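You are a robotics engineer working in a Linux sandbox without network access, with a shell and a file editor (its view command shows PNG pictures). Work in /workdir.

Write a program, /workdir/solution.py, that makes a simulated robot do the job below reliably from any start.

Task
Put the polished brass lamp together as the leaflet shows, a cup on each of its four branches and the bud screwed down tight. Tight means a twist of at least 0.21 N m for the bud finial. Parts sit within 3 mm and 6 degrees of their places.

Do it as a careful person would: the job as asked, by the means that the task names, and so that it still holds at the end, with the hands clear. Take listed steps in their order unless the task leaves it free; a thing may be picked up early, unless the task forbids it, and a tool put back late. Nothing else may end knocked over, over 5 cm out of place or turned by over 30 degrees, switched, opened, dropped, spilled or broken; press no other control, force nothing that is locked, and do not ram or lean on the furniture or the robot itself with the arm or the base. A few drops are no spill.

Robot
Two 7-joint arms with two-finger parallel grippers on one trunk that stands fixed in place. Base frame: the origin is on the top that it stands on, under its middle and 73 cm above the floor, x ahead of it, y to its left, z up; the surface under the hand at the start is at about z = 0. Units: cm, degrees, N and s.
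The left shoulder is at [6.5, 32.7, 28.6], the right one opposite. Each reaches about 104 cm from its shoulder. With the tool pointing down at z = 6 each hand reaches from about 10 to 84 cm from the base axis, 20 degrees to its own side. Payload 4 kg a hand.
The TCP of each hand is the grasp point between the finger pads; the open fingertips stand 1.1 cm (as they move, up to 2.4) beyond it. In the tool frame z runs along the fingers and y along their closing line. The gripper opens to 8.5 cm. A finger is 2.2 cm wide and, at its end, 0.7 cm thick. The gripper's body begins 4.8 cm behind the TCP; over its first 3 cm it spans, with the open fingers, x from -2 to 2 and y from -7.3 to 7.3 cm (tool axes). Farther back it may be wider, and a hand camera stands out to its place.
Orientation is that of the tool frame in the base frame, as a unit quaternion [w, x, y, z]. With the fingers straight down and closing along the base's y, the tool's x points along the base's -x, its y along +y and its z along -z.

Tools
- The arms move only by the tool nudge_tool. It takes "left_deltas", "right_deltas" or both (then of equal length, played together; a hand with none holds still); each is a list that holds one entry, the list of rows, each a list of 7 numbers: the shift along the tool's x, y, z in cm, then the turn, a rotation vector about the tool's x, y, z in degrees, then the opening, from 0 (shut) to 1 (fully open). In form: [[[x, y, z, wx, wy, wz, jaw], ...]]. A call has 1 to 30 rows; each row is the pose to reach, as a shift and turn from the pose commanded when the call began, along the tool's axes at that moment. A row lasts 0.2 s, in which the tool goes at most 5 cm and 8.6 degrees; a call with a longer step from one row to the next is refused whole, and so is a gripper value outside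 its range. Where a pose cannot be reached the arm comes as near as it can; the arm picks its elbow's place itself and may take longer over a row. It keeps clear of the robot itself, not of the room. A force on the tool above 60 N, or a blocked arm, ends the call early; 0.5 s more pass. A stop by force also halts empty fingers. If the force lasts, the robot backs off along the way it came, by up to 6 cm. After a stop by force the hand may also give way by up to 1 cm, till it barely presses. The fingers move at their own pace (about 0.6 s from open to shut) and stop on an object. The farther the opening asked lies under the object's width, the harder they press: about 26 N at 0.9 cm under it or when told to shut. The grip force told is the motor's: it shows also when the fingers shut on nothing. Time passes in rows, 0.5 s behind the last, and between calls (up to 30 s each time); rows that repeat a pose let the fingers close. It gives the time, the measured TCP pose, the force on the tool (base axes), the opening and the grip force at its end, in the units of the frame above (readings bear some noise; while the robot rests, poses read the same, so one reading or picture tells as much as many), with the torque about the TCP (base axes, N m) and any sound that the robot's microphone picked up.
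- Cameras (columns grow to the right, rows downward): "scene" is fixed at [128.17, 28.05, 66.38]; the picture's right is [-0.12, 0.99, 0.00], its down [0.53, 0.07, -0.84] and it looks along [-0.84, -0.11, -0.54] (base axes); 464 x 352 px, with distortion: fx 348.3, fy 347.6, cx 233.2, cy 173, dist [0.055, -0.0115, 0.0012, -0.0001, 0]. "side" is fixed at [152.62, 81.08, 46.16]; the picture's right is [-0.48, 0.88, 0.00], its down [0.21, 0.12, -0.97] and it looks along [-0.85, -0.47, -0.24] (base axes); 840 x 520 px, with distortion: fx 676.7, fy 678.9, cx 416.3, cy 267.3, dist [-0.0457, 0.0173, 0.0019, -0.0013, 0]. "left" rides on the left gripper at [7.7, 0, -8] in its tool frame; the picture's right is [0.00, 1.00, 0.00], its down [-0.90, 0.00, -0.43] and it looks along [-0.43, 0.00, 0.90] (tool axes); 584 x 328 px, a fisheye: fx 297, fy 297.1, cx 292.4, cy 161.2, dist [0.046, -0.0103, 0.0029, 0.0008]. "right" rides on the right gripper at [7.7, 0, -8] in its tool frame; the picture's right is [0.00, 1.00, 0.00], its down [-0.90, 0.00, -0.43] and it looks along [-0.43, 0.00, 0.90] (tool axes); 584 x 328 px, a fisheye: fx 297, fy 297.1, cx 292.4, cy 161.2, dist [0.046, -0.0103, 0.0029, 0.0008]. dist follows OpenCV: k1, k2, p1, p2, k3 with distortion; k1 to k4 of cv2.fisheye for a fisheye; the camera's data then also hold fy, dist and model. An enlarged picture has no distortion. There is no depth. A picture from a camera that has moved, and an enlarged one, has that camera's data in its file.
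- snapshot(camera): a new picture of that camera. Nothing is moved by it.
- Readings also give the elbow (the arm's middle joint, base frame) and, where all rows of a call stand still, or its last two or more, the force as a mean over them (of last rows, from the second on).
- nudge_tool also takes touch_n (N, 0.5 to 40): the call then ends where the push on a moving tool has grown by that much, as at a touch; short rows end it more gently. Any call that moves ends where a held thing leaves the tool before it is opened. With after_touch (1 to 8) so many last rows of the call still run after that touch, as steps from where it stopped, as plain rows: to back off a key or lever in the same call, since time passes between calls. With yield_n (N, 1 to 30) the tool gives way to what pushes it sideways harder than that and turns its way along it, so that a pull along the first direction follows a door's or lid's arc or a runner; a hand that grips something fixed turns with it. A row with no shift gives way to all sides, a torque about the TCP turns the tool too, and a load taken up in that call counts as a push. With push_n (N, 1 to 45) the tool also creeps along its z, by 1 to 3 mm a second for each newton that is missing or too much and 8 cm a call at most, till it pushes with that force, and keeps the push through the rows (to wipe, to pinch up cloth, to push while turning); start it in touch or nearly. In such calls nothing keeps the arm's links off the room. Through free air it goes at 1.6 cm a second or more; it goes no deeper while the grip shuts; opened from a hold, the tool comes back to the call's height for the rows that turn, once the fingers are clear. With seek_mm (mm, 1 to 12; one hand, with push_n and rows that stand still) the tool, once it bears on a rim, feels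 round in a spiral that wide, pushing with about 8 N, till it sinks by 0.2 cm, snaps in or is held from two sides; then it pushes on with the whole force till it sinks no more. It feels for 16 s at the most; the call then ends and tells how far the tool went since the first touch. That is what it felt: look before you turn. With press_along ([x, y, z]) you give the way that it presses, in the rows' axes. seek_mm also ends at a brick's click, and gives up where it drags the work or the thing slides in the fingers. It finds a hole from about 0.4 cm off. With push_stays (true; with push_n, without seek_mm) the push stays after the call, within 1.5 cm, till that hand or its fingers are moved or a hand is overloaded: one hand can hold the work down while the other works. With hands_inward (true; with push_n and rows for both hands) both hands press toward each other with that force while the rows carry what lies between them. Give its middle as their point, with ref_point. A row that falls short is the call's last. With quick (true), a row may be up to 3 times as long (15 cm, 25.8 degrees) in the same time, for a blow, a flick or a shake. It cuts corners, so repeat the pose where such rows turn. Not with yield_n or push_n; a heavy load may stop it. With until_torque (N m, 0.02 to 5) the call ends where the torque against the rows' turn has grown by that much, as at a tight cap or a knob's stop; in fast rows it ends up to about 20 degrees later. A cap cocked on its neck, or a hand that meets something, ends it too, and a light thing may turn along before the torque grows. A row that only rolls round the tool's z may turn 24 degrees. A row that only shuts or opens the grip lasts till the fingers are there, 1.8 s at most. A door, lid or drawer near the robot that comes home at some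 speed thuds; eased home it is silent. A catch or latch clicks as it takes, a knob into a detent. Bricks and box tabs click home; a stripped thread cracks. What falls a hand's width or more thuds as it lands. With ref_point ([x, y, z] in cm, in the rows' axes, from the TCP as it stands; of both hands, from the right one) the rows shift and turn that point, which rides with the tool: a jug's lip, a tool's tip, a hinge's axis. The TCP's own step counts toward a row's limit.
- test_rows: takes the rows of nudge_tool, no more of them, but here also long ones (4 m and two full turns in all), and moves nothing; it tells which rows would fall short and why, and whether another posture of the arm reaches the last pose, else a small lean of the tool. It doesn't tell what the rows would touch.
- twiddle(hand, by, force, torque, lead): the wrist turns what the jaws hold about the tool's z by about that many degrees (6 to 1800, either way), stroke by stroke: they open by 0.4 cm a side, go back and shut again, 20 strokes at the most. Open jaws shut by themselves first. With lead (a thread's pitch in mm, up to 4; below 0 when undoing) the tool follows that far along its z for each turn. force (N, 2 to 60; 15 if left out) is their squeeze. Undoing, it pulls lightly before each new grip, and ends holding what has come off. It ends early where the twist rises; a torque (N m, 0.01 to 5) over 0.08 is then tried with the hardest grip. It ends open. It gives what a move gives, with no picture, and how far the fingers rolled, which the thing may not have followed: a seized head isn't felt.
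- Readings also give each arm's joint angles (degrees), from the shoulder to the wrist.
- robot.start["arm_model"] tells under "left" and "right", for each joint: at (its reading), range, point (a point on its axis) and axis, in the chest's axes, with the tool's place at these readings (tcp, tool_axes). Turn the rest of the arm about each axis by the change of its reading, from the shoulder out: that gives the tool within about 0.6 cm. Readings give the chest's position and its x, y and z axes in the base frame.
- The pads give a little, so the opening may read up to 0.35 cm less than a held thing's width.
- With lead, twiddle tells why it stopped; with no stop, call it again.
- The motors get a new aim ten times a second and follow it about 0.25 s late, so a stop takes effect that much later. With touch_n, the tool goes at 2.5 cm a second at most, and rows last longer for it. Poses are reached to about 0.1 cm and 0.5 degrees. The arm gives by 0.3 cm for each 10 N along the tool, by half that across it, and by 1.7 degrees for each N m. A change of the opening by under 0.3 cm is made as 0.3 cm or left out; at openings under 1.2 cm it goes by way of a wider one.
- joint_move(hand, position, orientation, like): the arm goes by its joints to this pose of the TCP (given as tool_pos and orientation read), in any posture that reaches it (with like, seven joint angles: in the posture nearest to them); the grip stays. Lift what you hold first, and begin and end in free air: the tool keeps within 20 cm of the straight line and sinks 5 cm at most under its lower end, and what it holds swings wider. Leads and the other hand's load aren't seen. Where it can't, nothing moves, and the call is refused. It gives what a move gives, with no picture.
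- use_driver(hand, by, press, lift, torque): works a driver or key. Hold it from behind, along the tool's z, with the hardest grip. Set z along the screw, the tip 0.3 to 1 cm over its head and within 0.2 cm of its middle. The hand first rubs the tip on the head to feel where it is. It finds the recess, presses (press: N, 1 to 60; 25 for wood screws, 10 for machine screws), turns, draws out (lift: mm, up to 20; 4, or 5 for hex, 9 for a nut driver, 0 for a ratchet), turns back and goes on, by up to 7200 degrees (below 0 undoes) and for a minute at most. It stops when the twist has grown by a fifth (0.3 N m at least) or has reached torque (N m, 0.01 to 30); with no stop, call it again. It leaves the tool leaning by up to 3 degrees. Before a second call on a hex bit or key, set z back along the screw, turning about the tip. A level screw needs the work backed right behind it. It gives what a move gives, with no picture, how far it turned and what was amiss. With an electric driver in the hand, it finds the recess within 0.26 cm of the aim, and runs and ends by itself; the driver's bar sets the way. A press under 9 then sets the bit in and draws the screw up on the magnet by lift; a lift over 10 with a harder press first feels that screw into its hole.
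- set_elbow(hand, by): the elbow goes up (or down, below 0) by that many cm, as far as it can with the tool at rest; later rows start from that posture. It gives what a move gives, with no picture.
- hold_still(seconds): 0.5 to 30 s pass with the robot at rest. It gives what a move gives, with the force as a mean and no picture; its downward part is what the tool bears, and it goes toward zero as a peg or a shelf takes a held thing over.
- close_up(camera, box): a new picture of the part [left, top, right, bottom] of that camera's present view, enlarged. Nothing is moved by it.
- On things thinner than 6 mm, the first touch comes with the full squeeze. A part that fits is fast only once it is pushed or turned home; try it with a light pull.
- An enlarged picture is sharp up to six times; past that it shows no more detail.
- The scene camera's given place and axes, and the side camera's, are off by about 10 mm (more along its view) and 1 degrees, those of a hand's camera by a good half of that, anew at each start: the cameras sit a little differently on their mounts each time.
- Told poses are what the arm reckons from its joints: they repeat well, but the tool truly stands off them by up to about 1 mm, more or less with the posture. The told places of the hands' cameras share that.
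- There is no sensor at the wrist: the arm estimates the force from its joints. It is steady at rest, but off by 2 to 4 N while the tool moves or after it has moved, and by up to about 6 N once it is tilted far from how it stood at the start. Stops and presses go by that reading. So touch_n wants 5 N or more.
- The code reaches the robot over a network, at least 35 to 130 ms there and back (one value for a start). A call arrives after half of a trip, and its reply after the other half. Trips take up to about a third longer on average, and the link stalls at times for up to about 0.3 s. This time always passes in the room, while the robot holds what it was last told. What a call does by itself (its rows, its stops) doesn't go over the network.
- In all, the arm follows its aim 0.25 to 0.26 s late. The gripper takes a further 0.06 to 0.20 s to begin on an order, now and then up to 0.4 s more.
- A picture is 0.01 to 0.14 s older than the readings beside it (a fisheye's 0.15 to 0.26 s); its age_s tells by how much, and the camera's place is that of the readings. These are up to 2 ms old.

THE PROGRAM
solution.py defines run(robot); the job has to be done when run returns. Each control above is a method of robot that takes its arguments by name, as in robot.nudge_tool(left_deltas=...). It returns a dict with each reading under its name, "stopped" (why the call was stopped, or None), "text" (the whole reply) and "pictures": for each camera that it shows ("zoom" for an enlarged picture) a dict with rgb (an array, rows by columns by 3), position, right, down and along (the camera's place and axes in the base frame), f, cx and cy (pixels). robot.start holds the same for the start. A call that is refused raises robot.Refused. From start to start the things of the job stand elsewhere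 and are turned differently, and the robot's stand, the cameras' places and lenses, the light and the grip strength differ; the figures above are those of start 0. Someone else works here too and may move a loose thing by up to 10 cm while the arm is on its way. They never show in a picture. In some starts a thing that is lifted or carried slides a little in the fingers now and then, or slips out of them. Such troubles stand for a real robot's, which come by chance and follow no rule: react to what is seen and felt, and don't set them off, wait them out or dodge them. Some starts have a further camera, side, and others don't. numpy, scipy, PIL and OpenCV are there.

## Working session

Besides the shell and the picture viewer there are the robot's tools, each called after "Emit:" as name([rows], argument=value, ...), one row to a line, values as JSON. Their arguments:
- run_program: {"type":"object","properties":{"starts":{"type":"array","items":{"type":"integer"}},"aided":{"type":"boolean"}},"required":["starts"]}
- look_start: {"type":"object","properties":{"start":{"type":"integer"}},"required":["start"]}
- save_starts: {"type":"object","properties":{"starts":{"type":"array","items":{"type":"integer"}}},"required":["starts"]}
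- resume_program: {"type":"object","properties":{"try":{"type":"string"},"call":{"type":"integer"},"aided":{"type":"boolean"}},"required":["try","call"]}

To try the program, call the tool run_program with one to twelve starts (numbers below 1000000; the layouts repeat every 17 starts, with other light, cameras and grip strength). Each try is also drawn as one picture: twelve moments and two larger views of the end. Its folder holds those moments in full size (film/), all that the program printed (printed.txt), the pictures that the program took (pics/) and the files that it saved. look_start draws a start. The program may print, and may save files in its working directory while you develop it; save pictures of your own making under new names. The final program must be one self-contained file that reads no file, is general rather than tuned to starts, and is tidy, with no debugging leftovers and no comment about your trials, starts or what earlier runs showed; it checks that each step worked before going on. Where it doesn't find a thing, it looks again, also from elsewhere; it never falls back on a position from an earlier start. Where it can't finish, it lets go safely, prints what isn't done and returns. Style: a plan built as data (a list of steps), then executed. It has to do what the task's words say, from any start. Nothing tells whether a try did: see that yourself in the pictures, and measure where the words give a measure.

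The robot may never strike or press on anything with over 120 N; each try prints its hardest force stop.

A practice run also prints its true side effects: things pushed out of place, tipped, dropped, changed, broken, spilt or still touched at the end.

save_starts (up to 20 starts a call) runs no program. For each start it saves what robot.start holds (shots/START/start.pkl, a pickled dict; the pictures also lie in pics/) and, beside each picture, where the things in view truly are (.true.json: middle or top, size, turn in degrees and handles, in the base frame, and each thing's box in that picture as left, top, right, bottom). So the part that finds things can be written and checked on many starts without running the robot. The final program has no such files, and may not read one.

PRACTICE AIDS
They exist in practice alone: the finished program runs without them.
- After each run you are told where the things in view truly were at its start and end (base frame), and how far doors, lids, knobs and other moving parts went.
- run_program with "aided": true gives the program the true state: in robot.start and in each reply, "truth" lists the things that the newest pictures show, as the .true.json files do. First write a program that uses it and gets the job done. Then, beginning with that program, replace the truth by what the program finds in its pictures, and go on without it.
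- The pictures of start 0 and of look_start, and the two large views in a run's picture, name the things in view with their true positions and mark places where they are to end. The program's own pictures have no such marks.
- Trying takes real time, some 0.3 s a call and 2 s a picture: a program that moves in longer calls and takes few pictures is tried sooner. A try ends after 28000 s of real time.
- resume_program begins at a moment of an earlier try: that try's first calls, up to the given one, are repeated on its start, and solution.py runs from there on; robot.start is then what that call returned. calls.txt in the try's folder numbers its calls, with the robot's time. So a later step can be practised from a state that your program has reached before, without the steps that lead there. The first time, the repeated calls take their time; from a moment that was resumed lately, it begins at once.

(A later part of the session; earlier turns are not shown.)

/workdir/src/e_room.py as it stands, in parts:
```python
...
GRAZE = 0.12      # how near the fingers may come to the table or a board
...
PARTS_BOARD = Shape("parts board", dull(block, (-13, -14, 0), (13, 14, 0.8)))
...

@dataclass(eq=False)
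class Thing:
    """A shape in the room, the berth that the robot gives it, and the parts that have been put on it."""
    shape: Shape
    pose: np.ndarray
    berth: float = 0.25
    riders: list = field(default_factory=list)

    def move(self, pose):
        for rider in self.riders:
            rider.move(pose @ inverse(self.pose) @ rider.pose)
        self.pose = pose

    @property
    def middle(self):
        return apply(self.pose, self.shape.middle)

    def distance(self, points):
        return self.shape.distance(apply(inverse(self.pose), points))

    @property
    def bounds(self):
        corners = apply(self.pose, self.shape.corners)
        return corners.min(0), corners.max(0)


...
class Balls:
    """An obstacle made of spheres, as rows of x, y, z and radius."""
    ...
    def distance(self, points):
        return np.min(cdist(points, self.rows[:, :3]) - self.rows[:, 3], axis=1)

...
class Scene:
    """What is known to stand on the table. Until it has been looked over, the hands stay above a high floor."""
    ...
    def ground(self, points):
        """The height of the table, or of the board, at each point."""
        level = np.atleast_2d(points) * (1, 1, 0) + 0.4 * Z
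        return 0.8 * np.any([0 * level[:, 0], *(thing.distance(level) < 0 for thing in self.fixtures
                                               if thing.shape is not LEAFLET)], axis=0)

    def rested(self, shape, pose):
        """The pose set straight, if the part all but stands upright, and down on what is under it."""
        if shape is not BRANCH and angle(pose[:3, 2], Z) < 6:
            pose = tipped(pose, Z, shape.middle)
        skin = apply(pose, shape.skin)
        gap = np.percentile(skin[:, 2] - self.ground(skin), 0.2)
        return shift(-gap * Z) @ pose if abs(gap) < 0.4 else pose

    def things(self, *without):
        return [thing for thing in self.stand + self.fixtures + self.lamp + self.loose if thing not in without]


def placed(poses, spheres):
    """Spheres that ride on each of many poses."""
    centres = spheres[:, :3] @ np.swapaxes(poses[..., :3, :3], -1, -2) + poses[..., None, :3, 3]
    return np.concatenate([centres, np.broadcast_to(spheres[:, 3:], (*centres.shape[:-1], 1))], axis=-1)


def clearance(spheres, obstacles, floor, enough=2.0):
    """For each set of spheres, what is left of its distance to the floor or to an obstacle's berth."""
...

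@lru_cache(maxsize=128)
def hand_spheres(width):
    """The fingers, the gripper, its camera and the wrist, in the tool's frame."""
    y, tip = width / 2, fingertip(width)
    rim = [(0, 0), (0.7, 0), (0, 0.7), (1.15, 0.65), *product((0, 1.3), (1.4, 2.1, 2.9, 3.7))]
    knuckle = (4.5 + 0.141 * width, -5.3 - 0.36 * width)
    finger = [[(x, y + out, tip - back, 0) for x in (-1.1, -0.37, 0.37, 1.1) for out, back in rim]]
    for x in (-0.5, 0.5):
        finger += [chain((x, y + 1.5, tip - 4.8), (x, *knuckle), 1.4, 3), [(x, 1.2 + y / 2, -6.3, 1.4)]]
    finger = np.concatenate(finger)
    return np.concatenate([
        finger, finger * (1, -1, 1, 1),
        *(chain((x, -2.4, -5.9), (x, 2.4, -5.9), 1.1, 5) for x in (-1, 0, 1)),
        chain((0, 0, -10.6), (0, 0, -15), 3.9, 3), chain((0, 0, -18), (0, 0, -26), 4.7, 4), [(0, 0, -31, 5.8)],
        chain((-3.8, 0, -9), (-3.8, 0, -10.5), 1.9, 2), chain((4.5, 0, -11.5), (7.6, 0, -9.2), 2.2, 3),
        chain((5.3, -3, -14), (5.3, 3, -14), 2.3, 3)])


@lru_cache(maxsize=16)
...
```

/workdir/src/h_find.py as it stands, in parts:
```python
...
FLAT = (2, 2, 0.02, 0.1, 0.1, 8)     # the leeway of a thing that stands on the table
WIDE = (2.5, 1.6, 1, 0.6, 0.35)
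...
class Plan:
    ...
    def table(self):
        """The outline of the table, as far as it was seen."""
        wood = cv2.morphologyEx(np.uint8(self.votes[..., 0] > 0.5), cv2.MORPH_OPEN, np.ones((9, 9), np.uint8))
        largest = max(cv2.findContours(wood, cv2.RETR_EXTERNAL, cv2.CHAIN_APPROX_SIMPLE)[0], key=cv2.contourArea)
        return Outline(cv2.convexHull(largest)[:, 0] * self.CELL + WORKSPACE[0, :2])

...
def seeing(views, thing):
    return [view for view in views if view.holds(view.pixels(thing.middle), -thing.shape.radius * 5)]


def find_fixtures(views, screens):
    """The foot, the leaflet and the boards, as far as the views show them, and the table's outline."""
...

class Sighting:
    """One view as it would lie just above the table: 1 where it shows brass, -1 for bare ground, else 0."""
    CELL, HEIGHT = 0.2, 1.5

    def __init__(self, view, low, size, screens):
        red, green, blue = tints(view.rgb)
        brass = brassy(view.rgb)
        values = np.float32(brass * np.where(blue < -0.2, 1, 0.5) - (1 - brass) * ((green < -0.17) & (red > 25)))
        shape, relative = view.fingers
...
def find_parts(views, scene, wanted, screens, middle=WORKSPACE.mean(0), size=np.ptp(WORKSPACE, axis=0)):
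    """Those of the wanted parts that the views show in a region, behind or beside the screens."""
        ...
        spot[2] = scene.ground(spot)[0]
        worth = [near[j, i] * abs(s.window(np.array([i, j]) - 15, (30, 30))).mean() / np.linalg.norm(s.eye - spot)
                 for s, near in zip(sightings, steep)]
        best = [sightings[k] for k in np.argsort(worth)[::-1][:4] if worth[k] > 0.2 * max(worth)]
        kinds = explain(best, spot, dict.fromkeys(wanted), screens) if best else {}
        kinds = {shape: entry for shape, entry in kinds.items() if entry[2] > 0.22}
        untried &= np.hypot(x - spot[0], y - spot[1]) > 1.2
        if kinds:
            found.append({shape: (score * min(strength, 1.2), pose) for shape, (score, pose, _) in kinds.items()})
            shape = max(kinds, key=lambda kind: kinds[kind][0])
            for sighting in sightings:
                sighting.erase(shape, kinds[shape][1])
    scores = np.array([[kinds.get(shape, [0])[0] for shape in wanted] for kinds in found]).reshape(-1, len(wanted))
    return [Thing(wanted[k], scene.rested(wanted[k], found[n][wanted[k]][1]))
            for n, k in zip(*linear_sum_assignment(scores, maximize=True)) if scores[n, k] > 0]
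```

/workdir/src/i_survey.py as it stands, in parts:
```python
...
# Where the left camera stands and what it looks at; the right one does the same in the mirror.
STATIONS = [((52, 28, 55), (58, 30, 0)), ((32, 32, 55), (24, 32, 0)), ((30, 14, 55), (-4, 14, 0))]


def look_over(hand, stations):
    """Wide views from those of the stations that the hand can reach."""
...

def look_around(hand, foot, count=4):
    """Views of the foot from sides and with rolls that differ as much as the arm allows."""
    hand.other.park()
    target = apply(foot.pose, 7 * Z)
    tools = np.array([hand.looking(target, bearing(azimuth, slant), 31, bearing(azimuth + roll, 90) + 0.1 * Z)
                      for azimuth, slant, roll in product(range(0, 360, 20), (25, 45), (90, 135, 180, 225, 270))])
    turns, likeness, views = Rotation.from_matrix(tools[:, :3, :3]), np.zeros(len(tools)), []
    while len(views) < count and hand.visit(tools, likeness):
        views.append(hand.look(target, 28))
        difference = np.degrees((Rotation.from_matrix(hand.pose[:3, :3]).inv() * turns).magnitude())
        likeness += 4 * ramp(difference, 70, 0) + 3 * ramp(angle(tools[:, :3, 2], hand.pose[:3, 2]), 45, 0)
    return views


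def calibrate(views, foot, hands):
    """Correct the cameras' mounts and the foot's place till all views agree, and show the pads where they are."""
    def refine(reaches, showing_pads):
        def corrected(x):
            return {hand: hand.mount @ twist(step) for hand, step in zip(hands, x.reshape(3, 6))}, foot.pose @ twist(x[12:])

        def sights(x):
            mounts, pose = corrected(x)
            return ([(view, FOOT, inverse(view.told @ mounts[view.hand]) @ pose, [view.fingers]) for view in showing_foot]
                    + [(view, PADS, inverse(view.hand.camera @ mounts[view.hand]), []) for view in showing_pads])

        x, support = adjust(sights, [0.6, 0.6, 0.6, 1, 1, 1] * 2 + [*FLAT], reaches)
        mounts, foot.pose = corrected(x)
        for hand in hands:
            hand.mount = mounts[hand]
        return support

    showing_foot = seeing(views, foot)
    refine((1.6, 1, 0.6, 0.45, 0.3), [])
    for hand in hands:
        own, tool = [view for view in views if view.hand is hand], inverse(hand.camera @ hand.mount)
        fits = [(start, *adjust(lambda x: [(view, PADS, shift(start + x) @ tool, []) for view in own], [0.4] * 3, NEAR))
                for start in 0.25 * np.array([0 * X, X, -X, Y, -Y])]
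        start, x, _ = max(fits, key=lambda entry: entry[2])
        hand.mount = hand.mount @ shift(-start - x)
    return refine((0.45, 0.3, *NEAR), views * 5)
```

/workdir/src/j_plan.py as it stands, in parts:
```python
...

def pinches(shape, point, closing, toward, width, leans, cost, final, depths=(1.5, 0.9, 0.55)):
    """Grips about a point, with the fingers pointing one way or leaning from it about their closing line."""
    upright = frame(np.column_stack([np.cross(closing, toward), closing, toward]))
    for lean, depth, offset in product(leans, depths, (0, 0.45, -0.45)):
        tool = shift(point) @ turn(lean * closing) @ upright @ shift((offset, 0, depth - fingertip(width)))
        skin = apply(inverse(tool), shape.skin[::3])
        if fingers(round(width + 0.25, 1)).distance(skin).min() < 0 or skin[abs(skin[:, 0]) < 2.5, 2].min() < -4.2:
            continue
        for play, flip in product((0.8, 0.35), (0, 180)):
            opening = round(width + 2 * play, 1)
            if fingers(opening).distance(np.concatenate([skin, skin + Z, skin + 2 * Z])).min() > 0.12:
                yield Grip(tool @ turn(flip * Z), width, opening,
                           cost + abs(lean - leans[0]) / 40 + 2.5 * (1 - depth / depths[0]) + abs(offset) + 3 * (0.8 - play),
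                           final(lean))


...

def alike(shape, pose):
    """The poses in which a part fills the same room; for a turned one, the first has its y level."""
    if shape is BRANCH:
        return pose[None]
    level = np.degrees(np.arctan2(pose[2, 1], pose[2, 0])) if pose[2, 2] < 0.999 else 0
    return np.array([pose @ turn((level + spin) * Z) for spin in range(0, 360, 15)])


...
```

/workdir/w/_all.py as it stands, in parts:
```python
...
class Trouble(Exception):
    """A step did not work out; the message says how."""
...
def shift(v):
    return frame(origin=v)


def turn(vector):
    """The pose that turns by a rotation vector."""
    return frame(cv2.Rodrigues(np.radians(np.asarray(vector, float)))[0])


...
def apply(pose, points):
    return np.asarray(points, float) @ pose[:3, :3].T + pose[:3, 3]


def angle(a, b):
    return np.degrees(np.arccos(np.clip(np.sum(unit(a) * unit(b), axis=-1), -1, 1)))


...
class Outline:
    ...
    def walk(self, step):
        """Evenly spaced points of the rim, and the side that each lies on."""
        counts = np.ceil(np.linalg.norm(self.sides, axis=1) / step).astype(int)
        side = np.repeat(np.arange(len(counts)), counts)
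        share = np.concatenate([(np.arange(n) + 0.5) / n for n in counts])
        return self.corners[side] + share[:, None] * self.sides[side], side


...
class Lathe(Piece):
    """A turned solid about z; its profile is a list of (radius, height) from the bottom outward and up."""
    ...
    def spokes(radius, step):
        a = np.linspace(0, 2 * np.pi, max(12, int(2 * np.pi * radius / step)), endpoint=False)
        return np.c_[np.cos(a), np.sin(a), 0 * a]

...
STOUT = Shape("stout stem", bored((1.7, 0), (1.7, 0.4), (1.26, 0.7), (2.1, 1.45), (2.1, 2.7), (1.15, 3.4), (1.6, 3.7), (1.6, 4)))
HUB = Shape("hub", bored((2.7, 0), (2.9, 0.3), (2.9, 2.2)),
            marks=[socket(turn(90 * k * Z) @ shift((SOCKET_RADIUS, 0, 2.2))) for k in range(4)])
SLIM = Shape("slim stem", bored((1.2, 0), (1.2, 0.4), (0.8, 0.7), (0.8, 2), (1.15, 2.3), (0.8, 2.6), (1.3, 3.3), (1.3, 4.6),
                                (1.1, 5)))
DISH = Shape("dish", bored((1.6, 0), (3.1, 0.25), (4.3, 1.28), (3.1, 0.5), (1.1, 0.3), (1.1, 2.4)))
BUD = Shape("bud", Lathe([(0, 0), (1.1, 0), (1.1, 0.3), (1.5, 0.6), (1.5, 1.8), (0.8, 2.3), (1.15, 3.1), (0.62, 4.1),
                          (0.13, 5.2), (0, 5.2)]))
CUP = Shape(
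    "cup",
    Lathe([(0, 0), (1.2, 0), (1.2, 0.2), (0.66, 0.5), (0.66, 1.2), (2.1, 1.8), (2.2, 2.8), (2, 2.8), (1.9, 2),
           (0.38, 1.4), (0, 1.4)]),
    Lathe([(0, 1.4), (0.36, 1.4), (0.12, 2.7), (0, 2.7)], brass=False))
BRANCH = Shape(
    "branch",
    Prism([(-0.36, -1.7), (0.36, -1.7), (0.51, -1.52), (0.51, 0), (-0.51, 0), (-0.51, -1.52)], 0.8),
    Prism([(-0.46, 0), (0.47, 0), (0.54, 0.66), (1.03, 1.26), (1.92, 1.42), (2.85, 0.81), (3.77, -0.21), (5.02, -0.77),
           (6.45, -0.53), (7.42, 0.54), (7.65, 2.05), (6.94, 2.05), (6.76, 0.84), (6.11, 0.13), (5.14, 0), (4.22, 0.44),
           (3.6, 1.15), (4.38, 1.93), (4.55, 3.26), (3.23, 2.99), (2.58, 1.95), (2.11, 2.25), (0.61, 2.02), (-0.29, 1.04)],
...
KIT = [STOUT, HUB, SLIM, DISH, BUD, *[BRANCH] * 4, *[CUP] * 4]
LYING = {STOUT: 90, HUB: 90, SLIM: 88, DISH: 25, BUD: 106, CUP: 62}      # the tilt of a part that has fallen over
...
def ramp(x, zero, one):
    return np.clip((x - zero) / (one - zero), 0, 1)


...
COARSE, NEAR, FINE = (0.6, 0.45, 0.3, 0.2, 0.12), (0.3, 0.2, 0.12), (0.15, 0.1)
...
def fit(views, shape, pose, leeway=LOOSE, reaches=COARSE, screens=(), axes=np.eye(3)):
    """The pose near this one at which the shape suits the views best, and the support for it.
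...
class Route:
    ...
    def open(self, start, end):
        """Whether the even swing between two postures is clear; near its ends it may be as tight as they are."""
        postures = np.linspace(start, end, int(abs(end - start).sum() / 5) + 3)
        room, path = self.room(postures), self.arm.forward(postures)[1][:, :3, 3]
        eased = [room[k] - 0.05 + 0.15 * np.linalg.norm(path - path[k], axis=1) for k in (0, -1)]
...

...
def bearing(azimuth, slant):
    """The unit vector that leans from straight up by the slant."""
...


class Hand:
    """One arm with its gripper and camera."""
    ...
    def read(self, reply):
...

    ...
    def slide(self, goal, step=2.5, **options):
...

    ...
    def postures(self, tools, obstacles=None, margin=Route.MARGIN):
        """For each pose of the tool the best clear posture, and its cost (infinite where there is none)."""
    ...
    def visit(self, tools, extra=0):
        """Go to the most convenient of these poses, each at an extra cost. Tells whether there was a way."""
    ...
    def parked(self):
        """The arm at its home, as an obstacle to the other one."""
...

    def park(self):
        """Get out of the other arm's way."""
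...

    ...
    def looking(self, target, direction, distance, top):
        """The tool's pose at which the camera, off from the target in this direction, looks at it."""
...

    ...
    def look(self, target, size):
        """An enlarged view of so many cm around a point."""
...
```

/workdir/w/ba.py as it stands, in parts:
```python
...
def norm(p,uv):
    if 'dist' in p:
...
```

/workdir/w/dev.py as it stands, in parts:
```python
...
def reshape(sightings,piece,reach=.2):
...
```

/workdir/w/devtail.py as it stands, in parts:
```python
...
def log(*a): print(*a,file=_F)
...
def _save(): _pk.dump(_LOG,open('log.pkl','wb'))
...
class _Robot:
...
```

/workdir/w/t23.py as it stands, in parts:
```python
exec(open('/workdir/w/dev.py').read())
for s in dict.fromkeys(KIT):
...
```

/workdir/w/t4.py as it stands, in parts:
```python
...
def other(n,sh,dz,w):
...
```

```bash
cd /workdir; cat > w/t24.py <<'EOF'
exec(open('/workdir/w/dev.py').read())
# antipodal edge grips of the flat branch, found on its outline
P=BRANCH.skin; P=P[abs(P[:,1])<.45]; pts=np.concatenate([p.section.walk(.03)[0] for p in BRANCH.pieces[:2]]+[p.section.corners for p in BRANCH.pieces[:2]]+[BRANCH.pieces[2].skin[:,[0,2]]])
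nor=np.concatenate([p.section.normals[p.section.walk(.03)[1]] for p in BRANCH.pieces[:2]])
res=[]
for th in np.arange(-90,90,2.5):
    c=np.array([np.cos(np.radians(th)),np.sin(np.radians(th))]); t=np.array([-c[1],c[0]]); C,T=pts@c,pts@t
    for t0 in np.arange(T.min()-.6,T.max()+.6,.1):
        m=abs(T-t0)<1.1; cs=np.sort(C[m]); 
        gaps=np.flatnonzero(np.diff(cs)>1.35); los=np.r_[cs[0],cs[gaps+1]]; his=np.r_[cs[gaps],cs[-1]]
        for i,lo in enumerate(los):
            for hi in his[i:]:
                w=hi-lo
                if not .5<w<7.3: continue
                # the same contacts even if the pad is 0.2 off
                m2=(abs(T-t0)<1.3)&(C>lo-1.1)&(C<hi+1.1); slack=(C[m2].max()-C[m2].min())-w
                a=T[m&(abs(C-lo)<.03)]; b=T[m&(abs(C-hi)<.03)]
                a2=T[(abs(T-t0)<.9)&(abs(C-lo)<.03)]; b2=T[(abs(T-t0)<.9)&(abs(C-hi)<.03)]
                if slack>.14: continue
                edge=not(len(a2) and len(b2))
                miss=max(a.min()-b.max(),b.min()-a.max())
                if miss<.12*w: res.append((th,t0,w,(lo+hi)/2*c+t0*t,miss,edge,slack))
seen=[]
for r in sorted(res,key=lambda r:r[4]+r[5]*.5+3*r[6]):
    if not any(abs((r[0]-s[0]+90)%180-90)<16 and abs(r[2]-s[2])<.7 and np.linalg.norm(r[3]-s[3])<1.8 for s in seen):
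        seen.append(r); ts=[q[1] for q in res if q[0]==r[0] and abs(q[2]-r[2])<.06 and np.linalg.norm(q[3]-r[3])<2]
        print('slope %.1f w %.2f at %s miss %.2f edge %d slack %.2f  t0 %.1f range %.1f..%.1f'%(r[0],r[2],r[3].round(2),r[4],r[5],r[6],r[1],min(ts),max(ts)))
im=np.full((420,720,3),255,np.uint8); f=lambda p:tuple(np.int32((p*(1,-1)+(2.3,5))*55))
for p in pts: cv2.circle(im,f(p),1,(0,120,160),-1)
for k,r in enumerate(seen):
    c=np.array([np.cos(np.radians(r[0])),np.sin(np.radians(r[0]))]); t=np.array([-c[1],c[0]]); col=tuple(int(v) for v in np.random.default_rng(k).integers(0,220,3))
    for s in(1,-1): cv2.line(im,f(r[3]+s*c*r[2]/2-1.1*t),f(r[3]+s*c*r[2]/2+1.1*t),col,2); cv2.putText(im,str(k),f(r[3]+s*c*(r[2]/2+.3)),0,.5,col,2)
cv2.imwrite('w/m.png',im)
EOF
python w/t24.py | cat -n | head -30
```

```text
     1	slope 0.0 w 1.02 at [ 0.  -1.1] miss -1.55 edge 0 slack 0.00  t0 -1.1 range -2.3..-0.5
     2	slope -35.0 w 1.59 at [7.5  2.56] miss -0.84 edge 0 slack 0.09  t0 6.4 range 6.4..6.7
     3	slope 0.0 w 0.56 at [7.3 3.7] miss -0.54 edge 0 slack 0.00  t0 3.7 range 3.7..3.9
     4	slope -42.5 w 4.75 at [5.06 1.47] miss -0.49 edge 0 slack 0.00  t0 4.5 range 4.5..5.5
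     5	slope -30.0 w 1.56 at [4.   2.83] miss -0.44 edge 0 slack 0.01  t0 4.4 range 4.3..4.9
     6	slope 40.0 w 5.18 at [5.97 1.16] miss -0.40 edge 0 slack 0.01  t0 -3.0 range -3.4..-2.3
     7	slope -77.5 w 4.08 at [3.94 1.06] miss -0.41 edge 0 slack 0.01  t0 4.1 range 3.7..6.0
     8	slope 0.0 w 1.77 at [7.3 1.8] miss -0.21 edge 0 slack 0.00  t0 1.8 range 1.6..3.4
     9	slope -80.0 w 4.06 at [5.78 1.41] miss -0.19 edge 0 slack 0.00  t0 5.9 range 4.0..6.1
    10	slope 22.5 w 1.72 at [7.18 2.59] miss -0.48 edge 0 slack 0.10  t0 -0.4 range -0.4..-0.4
    11	slope -25.0 w 4.89 at [5.66 2.55] miss -0.24 edge 0 slack 0.02  t0 4.7 range 4.3..4.7
    12	slope -47.5 w 1.59 at [4.12 2.73] miss -0.19 edge 0 slack 0.01  t0 4.9 range 4.8..4.9
    13	slope -52.5 w 1.61 at [8.21 3.22] miss -0.16 edge 0 slack 0.00  t0 8.5 range 8.3..8.6
    14	slope 57.5 w 4.66 at [0.18 0.72] miss -0.11 edge 0 slack 0.00  t0 0.2 range 0.2..0.5
    15	slope 45.0 w 6.98 at [2.52 0.35] miss -0.05 edge 0 slack 0.00  t0 -1.5 range -1.5..0.2
    16	slope 60.0 w 4.86 at [6.94 0.9 ] miss 0.02 edge 0 slack 0.02  t0 -5.6 range -5.9..-5.1
    17	slope 17.5 w 0.56 at [7.01 4.05] miss -0.11 edge 0 slack 0.12  t0 1.8 range 1.8..2.0
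    18	slope 75.0 w 3.59 at [3.4  1.71] miss 0.19 edge 0 slack 0.03  t0 -2.8 range -3.0..-2.6
    19	slope -87.5 w 3.73 at [-0.18  0.14] miss 0.40 edge 0 slack 0.02  t0 -0.2 range -0.4..-0.1
    20	slope -62.5 w 4.26 at [6.42 1.85] miss -0.08 edge 1 slack 0.06  t0 6.5 range 6.3..6.5
    21	slope -17.5 w 1.08 at [-0.32 -2.34] miss -0.08 edge 1 slack 0.06  t0 -2.3 range -2.3..-2.2
    22	slope 17.5 w 1.08 at [ 0.32 -2.36] miss -0.08 edge 1 slack 0.06  t0 -2.3 range -2.3..-2.2
    23	slope -12.5 w 1.61 at [3.83 3.21] miss -0.08 edge 1 slack 0.07  t0 4.0 range 4.0..4.1
    24	slope 22.5 w 5.36 at [6.11 0.41] miss -0.04 edge 1 slack 0.07  t0 -2.0 range -2.0..-1.9
    25	slope 75.0 w 3.87 at [-0.87  0.44] miss -0.07 edge 1 slack 0.08  t0 1.0 range 0.9..1.0
    26	slope -17.5 w 0.62 at [7.6  3.97] miss 0.02 edge 1 slack 0.06  t0 6.1 range 6.1..6.1
    27	slope 75.0 w 4.12 at [7.91 1.15] miss -0.05 edge 1 slack 0.09  t0 -7.3 range -7.3..-7.2
    28	slope -7.5 w 5.12 at [5.79 3.54] miss 0.00 edge 1 slack 0.09  t0 4.3 range 4.2..4.3
    29	slope -67.5 w 1.55 at [4.76 2.74] miss -0.06 edge 1 slack 0.11  t0 5.4 range 5.4..5.4
    30	slope -12.5 w 6.96 at [ 2.87 -0.78] miss -0.06 edge 1 slack 0.12  t0 -0.1 range -0.1..-0.0
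```

View /workdir/w/m.png

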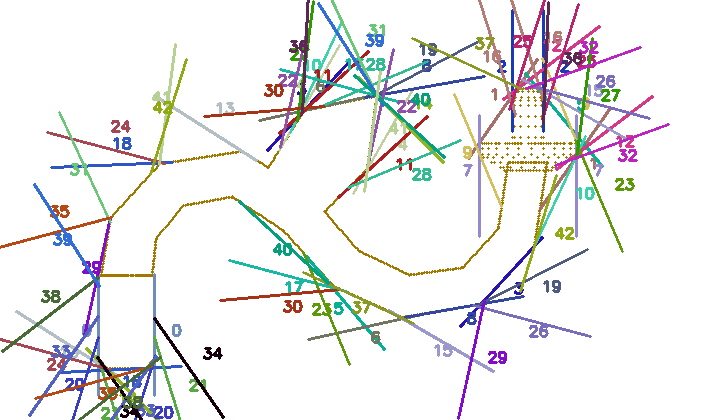

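```bash
cd /workdir; python - <<'EOF'
p='src/j_plan.py'; s=open(p).read()
i=s.index('BANDS = '); j=s.index('@dataclass(eq=False)\nclass Grip')
s=s[:i]+'''# Turned parts are gripped at these heights and widths, the first of them for choice.
BANDS = {STOUT: [(2.07, 4.25)], HUB: [(1.25, 5.8)], SLIM: [(3.95, 2.6), (2.3, 2.3)], DISH: [(1.5, 2.2)],
         BUD: [(1.2, 3.05), (3.1, 2.3)], CUP: [(2.45, 4.3), (0.1, 2.4)]}
# A branch that lies flat is gripped by its edges: x, z, the slope of the closing line, the width, and the cost.
EDGES = [(0, -1, 0, 1.02, 0), (4.79, 1.23, -79, 4.06, 1), (5.4, 1.84, -42.5, 4.75, 1.5), (5.87, 1.27, 40, 5.18, 2),
         (3.8, 2.46, -43, 1.57, 2), (7.3, 2.3, 0, 1.78, 4)]


'''+s[j:]
i=s.index('@lru_cache\ndef grips'); j=s.index('def alike')
s=s[:i]+'''@lru_cache
def grips(shape):
    found = []
    if shape is BRANCH:
        for x, z, cost in ((2.2, 1.5, 0), (3.5, 1.3, 1)):
            found += pinches(shape, (x, 0, z), Y, -Z, 0.7, (20, 0, 10, 35, 50, 70, 90, -20, -45), cost, 90)
        for side, (x, z, slope, width, cost) in product((1, -1), EDGES):
            found += pinches(shape, (x, 0, z), apply(turn(-slope * Y), X), side * Y, width, (0, 15, -15, 30, -30), cost,
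                             depths=(0.5, 0.3, 0.15))
        return found
    leans = (50, 40, 60, 75, 90, 0, 20) if shape in (STOUT, HUB) else (0, 15, 30, 45, 60, 70, 80, 90, 105)
    for rank, (height, width) in enumerate(BANDS[shape]):
        found += pinches(shape, height * Z, Y, -Z, width, leans, 3 * rank, -1 if rank else 0 if shape is BUD else 90,
                         (1.5, 0.9, 0.55, 0.3))
    return found


'''+s[j:]
s=s.replace("def pinches(shape, point, closing, toward, width, leans, cost, final, depths=(1.5, 0.9, 0.55)):\n    \"\"\"Grips about a point, with the fingers pointing one way or leaning from it about their closing line.\"\"\"",
"def pinches(shape, point, closing, toward, width, leans, cost, final=-1, depths=(1.5, 0.9, 0.55)):\n    \"\"\"Grips about a point, the fingers pointing one way or leaning from it; up to the final lean they may seat it.\"\"\"")
s=s.replace("final(lean))","abs(lean) <= final)")
s=s.rstrip()+'''


@lru_cache(maxsize=None)
def compatible(giving, taking):
    """Whether one hand can come in and grip a part while the other holds it, and the first can then draw back."""
    def hand(grip, back):
        return placed(grip.tool @ shift(-back * Z), hand_spheres(grip.opening))

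    return all(clearance(hand(taking, come), [Balls(hand(giving, go), 0.3)], -np.inf) >= 0
               for come, go in ((0, 0), (2, 0), (5, 0), (0, 2), (0, 5)))


def free_spots(scene, part):
    """Level places with room for a part and the fingers around it, the handiest first."""
    spots = np.array([(x, y, 0) for x, y in product(np.arange(12, 70, 3.0), np.arange(-54, 55, 3.0))])
    ring = (part.shape.radius + 1) * Lathe.spokes(1, 0.5)
    levels = scene.ground((spots[:, None] + ring).reshape(-1, 3)).reshape(len(spots), -1)
    spots[:, 2] = levels[:, 0]
    room = np.min([thing.distance(spots + height * Z) for thing, height in product(scene.things(part), (1.2, 4))
                   if thing.shape is not PARTS_BOARD], axis=0) - part.shape.radius
    costs = np.linalg.norm(spots - (42, 0, 0), axis=1) / 10 - np.minimum(room, 10) / 2
    costs[(np.ptp(levels, axis=1) > 0) | (scene.table.distance(*spots.T[:2]) > -9) | (room < 3)] = np.inf
    found = []
    while np.isfinite(costs.min()) and len(found) < 6:
        found.append(spots[costs.argmin()])
        costs[np.linalg.norm(spots - found[-1], axis=1) < 9] = np.inf
    return found
'''
open(p,'w').write(s)

p='src/h_find.py'; s=open(p).read()
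i=s.index('@lru_cache\ndef resting'); j=s.index('class Sighting')
s=s[:i]+'''@lru_cache
def resting(shape):
    """The ways in which a part may rest, the steady ones first, as lists of poses that differ in their yaw alone."""
    if shape is BRANCH:
        ways = [turn(90 * X), turn(-90 * X), turn(11.3 * Y), turn(65 * X), turn(-65 * X), turn(180 * X)]
    else:
        ways = [turn(tilt * Y) for tilt in (0, LYING[shape], 180)]
    ways = [shift(-apply(way, shape.middle) * (1, 1, 0) - apply(way, shape.skin)[:, 2].min() * Z) @ way for way in ways]
    if shape is BRANCH:
        ways.append(shift((-shape.middle[0], 0, 1.8)))      # in its holder
    return [[turn(yaw * Z) @ way for yaw in range(0, 360 if shape is BRANCH or abs(way[2, 2]) < 0.99
                                                  else 90 if shape is HUB else 1, 15)] for way in ways]


'''+s[j:]
open(p,'w').write(s)

p='src/e_room.py'; s=open(p).read()
s=s.replace('''    riders: list = field(default_factory=list)
''','''    riders: list = field(default_factory=list)
    sure: bool = True       # seen well enough to plan a grip on it
''')
open(p,'w').write(s)
p='src/h_find.py'; s=open(p).read()
s=s.replace('''            found.append({shape: (score * min(strength, 1.2), pose) for shape, (score, pose, _) in kinds.items()})
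''','''            found.append({shape: (score * min(strength, 1.2), pose, len(best) > 1 and support > 0.35)
                          for shape, (score, pose, support) in kinds.items()})
''').replace('''    return [Thing(wanted[k], scene.rested(wanted[k], found[n][wanted[k]][1]))
            for n, k in zip(*linear_sum_assignment(scores, maximize=True)) if scores[n, k] > 0]''','''    chosen = [(wanted[k], *found[n][wanted[k]]) for n, k in zip(*linear_sum_assignment(scores, maximize=True))
              if scores[n, k] > 0]
    return [Thing(shape, scene.rested(shape, pose), sure=plain and pose[2, 2] > 0.95) for shape, _, pose, plain in chosen]''')
open(p,'w').write(s)

p='src/i_survey.py'; s=open(p).read()
i=s.index('def look_around'); j=s.index('def calibrate')
s=s[:i]+'''def viewpoints(hand, target, distance, slants):
    """Poses of the tool from which its camera has a free view of the target."""
    tools = np.array([hand.looking(target, bearing(azimuth, slant), distance, bearing(azimuth + roll, 90) + 0.1 * Z)
                      for azimuth, slant, roll in product(range(0, 360, 20), slants, (90, 135, 180, 225, 270))])
    eyes = (tools @ hand.camera)[:, :3, 3]
    sight = np.concatenate([np.linspace(eyes, target, 16, axis=1)[:, :11], np.full((len(tools), 11, 1), 2)], axis=-1)
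    return tools[clearance(sight, hand.scene.things(), -np.inf) > 0]


def look_around(hand, target, count, slants=(25, 45)):
    """Views of a place from sides and with rolls that differ as much as the arm allows."""
    hand.other.park()
    tools, views = viewpoints(hand, target, 31, slants), []
    rays, likeness = target - (tools @ hand.camera)[:, :3, 3], np.zeros(len(tools))
    while len(views) < count and hand.visit(tools, likeness):
        views.append(hand.look(target, 30))
        likeness += 6 * ramp(angle(rays, target - views[-1].pose[:3, 3]), 45, 15)
        if count > 2:
            likeness += 4 * ramp(angle(tools[:, :3, 0], hand.pose[:3, 0]), 70, 0)
    return views


'''+s[j:]
s=s.replace('''STATIONS = [((52, 28, 55), (58, 30, 0)), ((32, 32, 55), (24, 32, 0)), ((30, 14, 55), (-4, 14, 0))]''','''STATIONS = [((52, 28, 55), (58, 30, 0)), ((32, 32, 55), (24, 32, 0)), ((30, 14, 55), (-4, 14, 0))]
FURTHER = [((45, 0, 55), (50, -5, 0)), ((40, 55, 55), (45, 60, 0)), ((25, 58, 55), (0, 55, 0)),
           ((62, 10, 50), (30, 10, 0)), ((65, 35, 55), (80, 35, 0))]''')
s=s.rstrip()+'''


def review(hands, point):
    """Look closely at the loose parts around a point and find them anew. Tells whether they were all there."""
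    scene, target = hands[0].scene, point * (1, 1, 0) + 2 * Z
    near = [part for part in scene.loose if np.linalg.norm(part.middle - target) < 11]

    def awkwardness(hand):
        costs = hand.postures(viewpoints(hand, target, 31, (20, 35)), [*scene.things(), hand.other.parked()])[1]
        return np.minimum(np.sort(costs)[:30], 9).mean() - (abs(hand.posture - hand.home).max() > 12)

    views = look_around(min(hands, key=awkwardness), target, 2, (20, 35))
    found = find_parts(views, scene, [part.shape for part in near], scene.things(*near), target, np.full(2, 32))
    if len(found) < len(near) or len(views) < 2:
        return False
    for part in found:
        part.sure = part.sure or np.linalg.norm(part.middle - target) < 9
    scene.loose = [part for part in scene.loose if part not in near] + found
    return True


def get_bearings(hands):
    """Find the table, the things that stay where they are, and how the cameras sit. Gives the views."""
    scene, views = hands[0].scene, []
    for hand in hands:
        hand.slide(shift(max(36 - hand.pose[2, 3], 0) * Z) @ hand.aim, 4)
    for stations in (STATIONS, FURTHER):
        views += [view for hand in hands for view in look_over(hand, stations)]
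        found, scene.table = find_fixtures(views, scene.stand)
        if len(found) == 4:
            break
    else:
        raise Trouble("the foot, the leaflet and the boards were not all found")
    scene.lamp, scene.fixtures, scene.floor = found[:1], found[1:], 9
    for thing in found:
        thing.berth = 2
    closer = [view for hand in hands[::-1] for view in look_around(hand, apply(found[0].pose, 7 * Z), 4)]
    calibrate(views + closer, found[0], hands)
    for thing, berth in zip(found, (0.25, 0.25, GRAZE, GRAZE)):
        thing.berth = berth
    for thing in scene.fixtures:
        thing.pose = fit(seeing(views, thing), thing.shape, thing.pose, FLAT, WIDE[1:] + NEAR[1:2], scene.things(thing))[0]
    return views + closer


def find_loose(hands, wanted, views=()):
    """Find the parts that are still wanted, looking from further places if some are missing."""
    scene, views = hands[0].scene, list(views)
    scene.floor = 9
    for stations in ([] if views else STATIONS, FURTHER):
        views += [view for hand in hands for view in look_over(hand, stations)]
        scene.loose = find_parts(views, scene, wanted, scene.things(*scene.loose))
        if len(scene.loose) == len(wanted):
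            break
    scene.floor = GRAZE
'''
open(p,'w').write(s)
EOF
cat >> w/devtail.py <<'EOF'
def _state(scene,hands):
    return dict(lamp=[(t.shape.name,t.pose) for t in scene.lamp],fixtures=[(t.shape.name,t.pose,t.berth) for t in scene.fixtures],loose=[(t.shape.name,t.pose,t.sure) for t in scene.loose],table=scene.table.corners,mounts={h.side:h.mount for h in hands})
EOF
cat > w/e8.py <<'EOF'
def run(robot):
    robot=_Robot(robot); scene=Scene(); hands=L,R=Hand(robot,'left',scene),Hand(robot,'right',scene); L.other,R.other=R,L
    try:
        TAG[0]='survey'
        find_loose(hands,KIT,get_bearings(hands)); log('found',[(p.shape.name,p.middle.round(1).tolist(),round(angle(p.pose[:3,2],Z)),p.sure) for p in scene.loose])
        TAG[0]='review'
        for _ in range(10):
            doubt=[p for p in scene.loose if not p.sure]
            if not doubt: break
            p=min(doubt,key=lambda p:min(np.linalg.norm(p.middle-h.pose[:3,3])+50*(abs(h.posture-h.home).max()<12) for h in hands))
            ok=review(hands,p.middle); log('review',p.shape.name,p.middle,ok); p.sure=True
        log('found',[(p.shape.name,p.middle.round(1).tolist(),round(angle(p.pose[:3,2],Z)),p.sure) for p in scene.loose])
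        L.park(); R.park(); robot.hold_still(seconds=.5); log('calls',robot.n)
        _pk.dump(_state(scene,hands),open('state.pkl','wb'))
    finally:
        _save(); log('real',_tm.time()-_T0,'cpu',_tm.process_time())
EOF
w/build.sh w/e8.py; export OMP_NUM_THREADS=1; python w/t23.py 2 5 9 13
```

```text
1477 solution.py
stout stem 336 0.2; hub 336 0.2; slim stem 512 0.4; dish 114 0.1; bud 676 0.3; branch 2102 1.5; cup 556 0.3; Counter({(0.7, 2.3): 234, (0.7, 1.4): 234, (4.06, 5.7): 180, (4.06, 4.8): 180, (5.18, 6.8): 180, (5.18, 5.9): 180, (1.02, 1.7): 174, (1.78, 2.5): 174, (1.02, 2.6): 168, (4.75, 6.3): 168, (4.75, 5.5): 168, (1.78, 3.4): 32, (1.57, 2.3): 26, (1.57, 3.2): 4})
2 14s bra90 312/312 2.7[1.02, 1.57, 1.78, 4.06, 4.75, 5.18]; bra89 12/12 8.1[1.78]; bra90 234/62 3.6[1.57, 1.78, 4.06, 4.75, 5.18]; bra89 48/8 3.2[1.02, 1.78, 4.06, 5.18]
5 12s bra94 44/191 3.4[1.02, 1.57, 1.78, 4.06, 4.75, 5.18]; sli88 32/0 5.3; bra87 380/120 2.4[1.57, 1.78, 4.06, 4.75, 5.18]; bud106 0/0 inf
9 13s bra95 216/232 3.0[1.57, 1.78, 4.75, 5.18]; cup62 50/26 4.1; bra103 4/79 1.6[1.02, 1.78, 4.06, 4.75, 5.18]; bra89 0/2 6.3[5.18]
13 17s bra92 300/328 2.7[1.57, 1.78, 4.06, 4.75, 5.18]; bra81 40/52 4.8[1.57, 1.78, 5.18]; bra89 86/12 4.2[1.57, 1.78, 4.75, 5.18]; bud105 116/68 4.1; bra90 2/0 7.1[5.18]
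```

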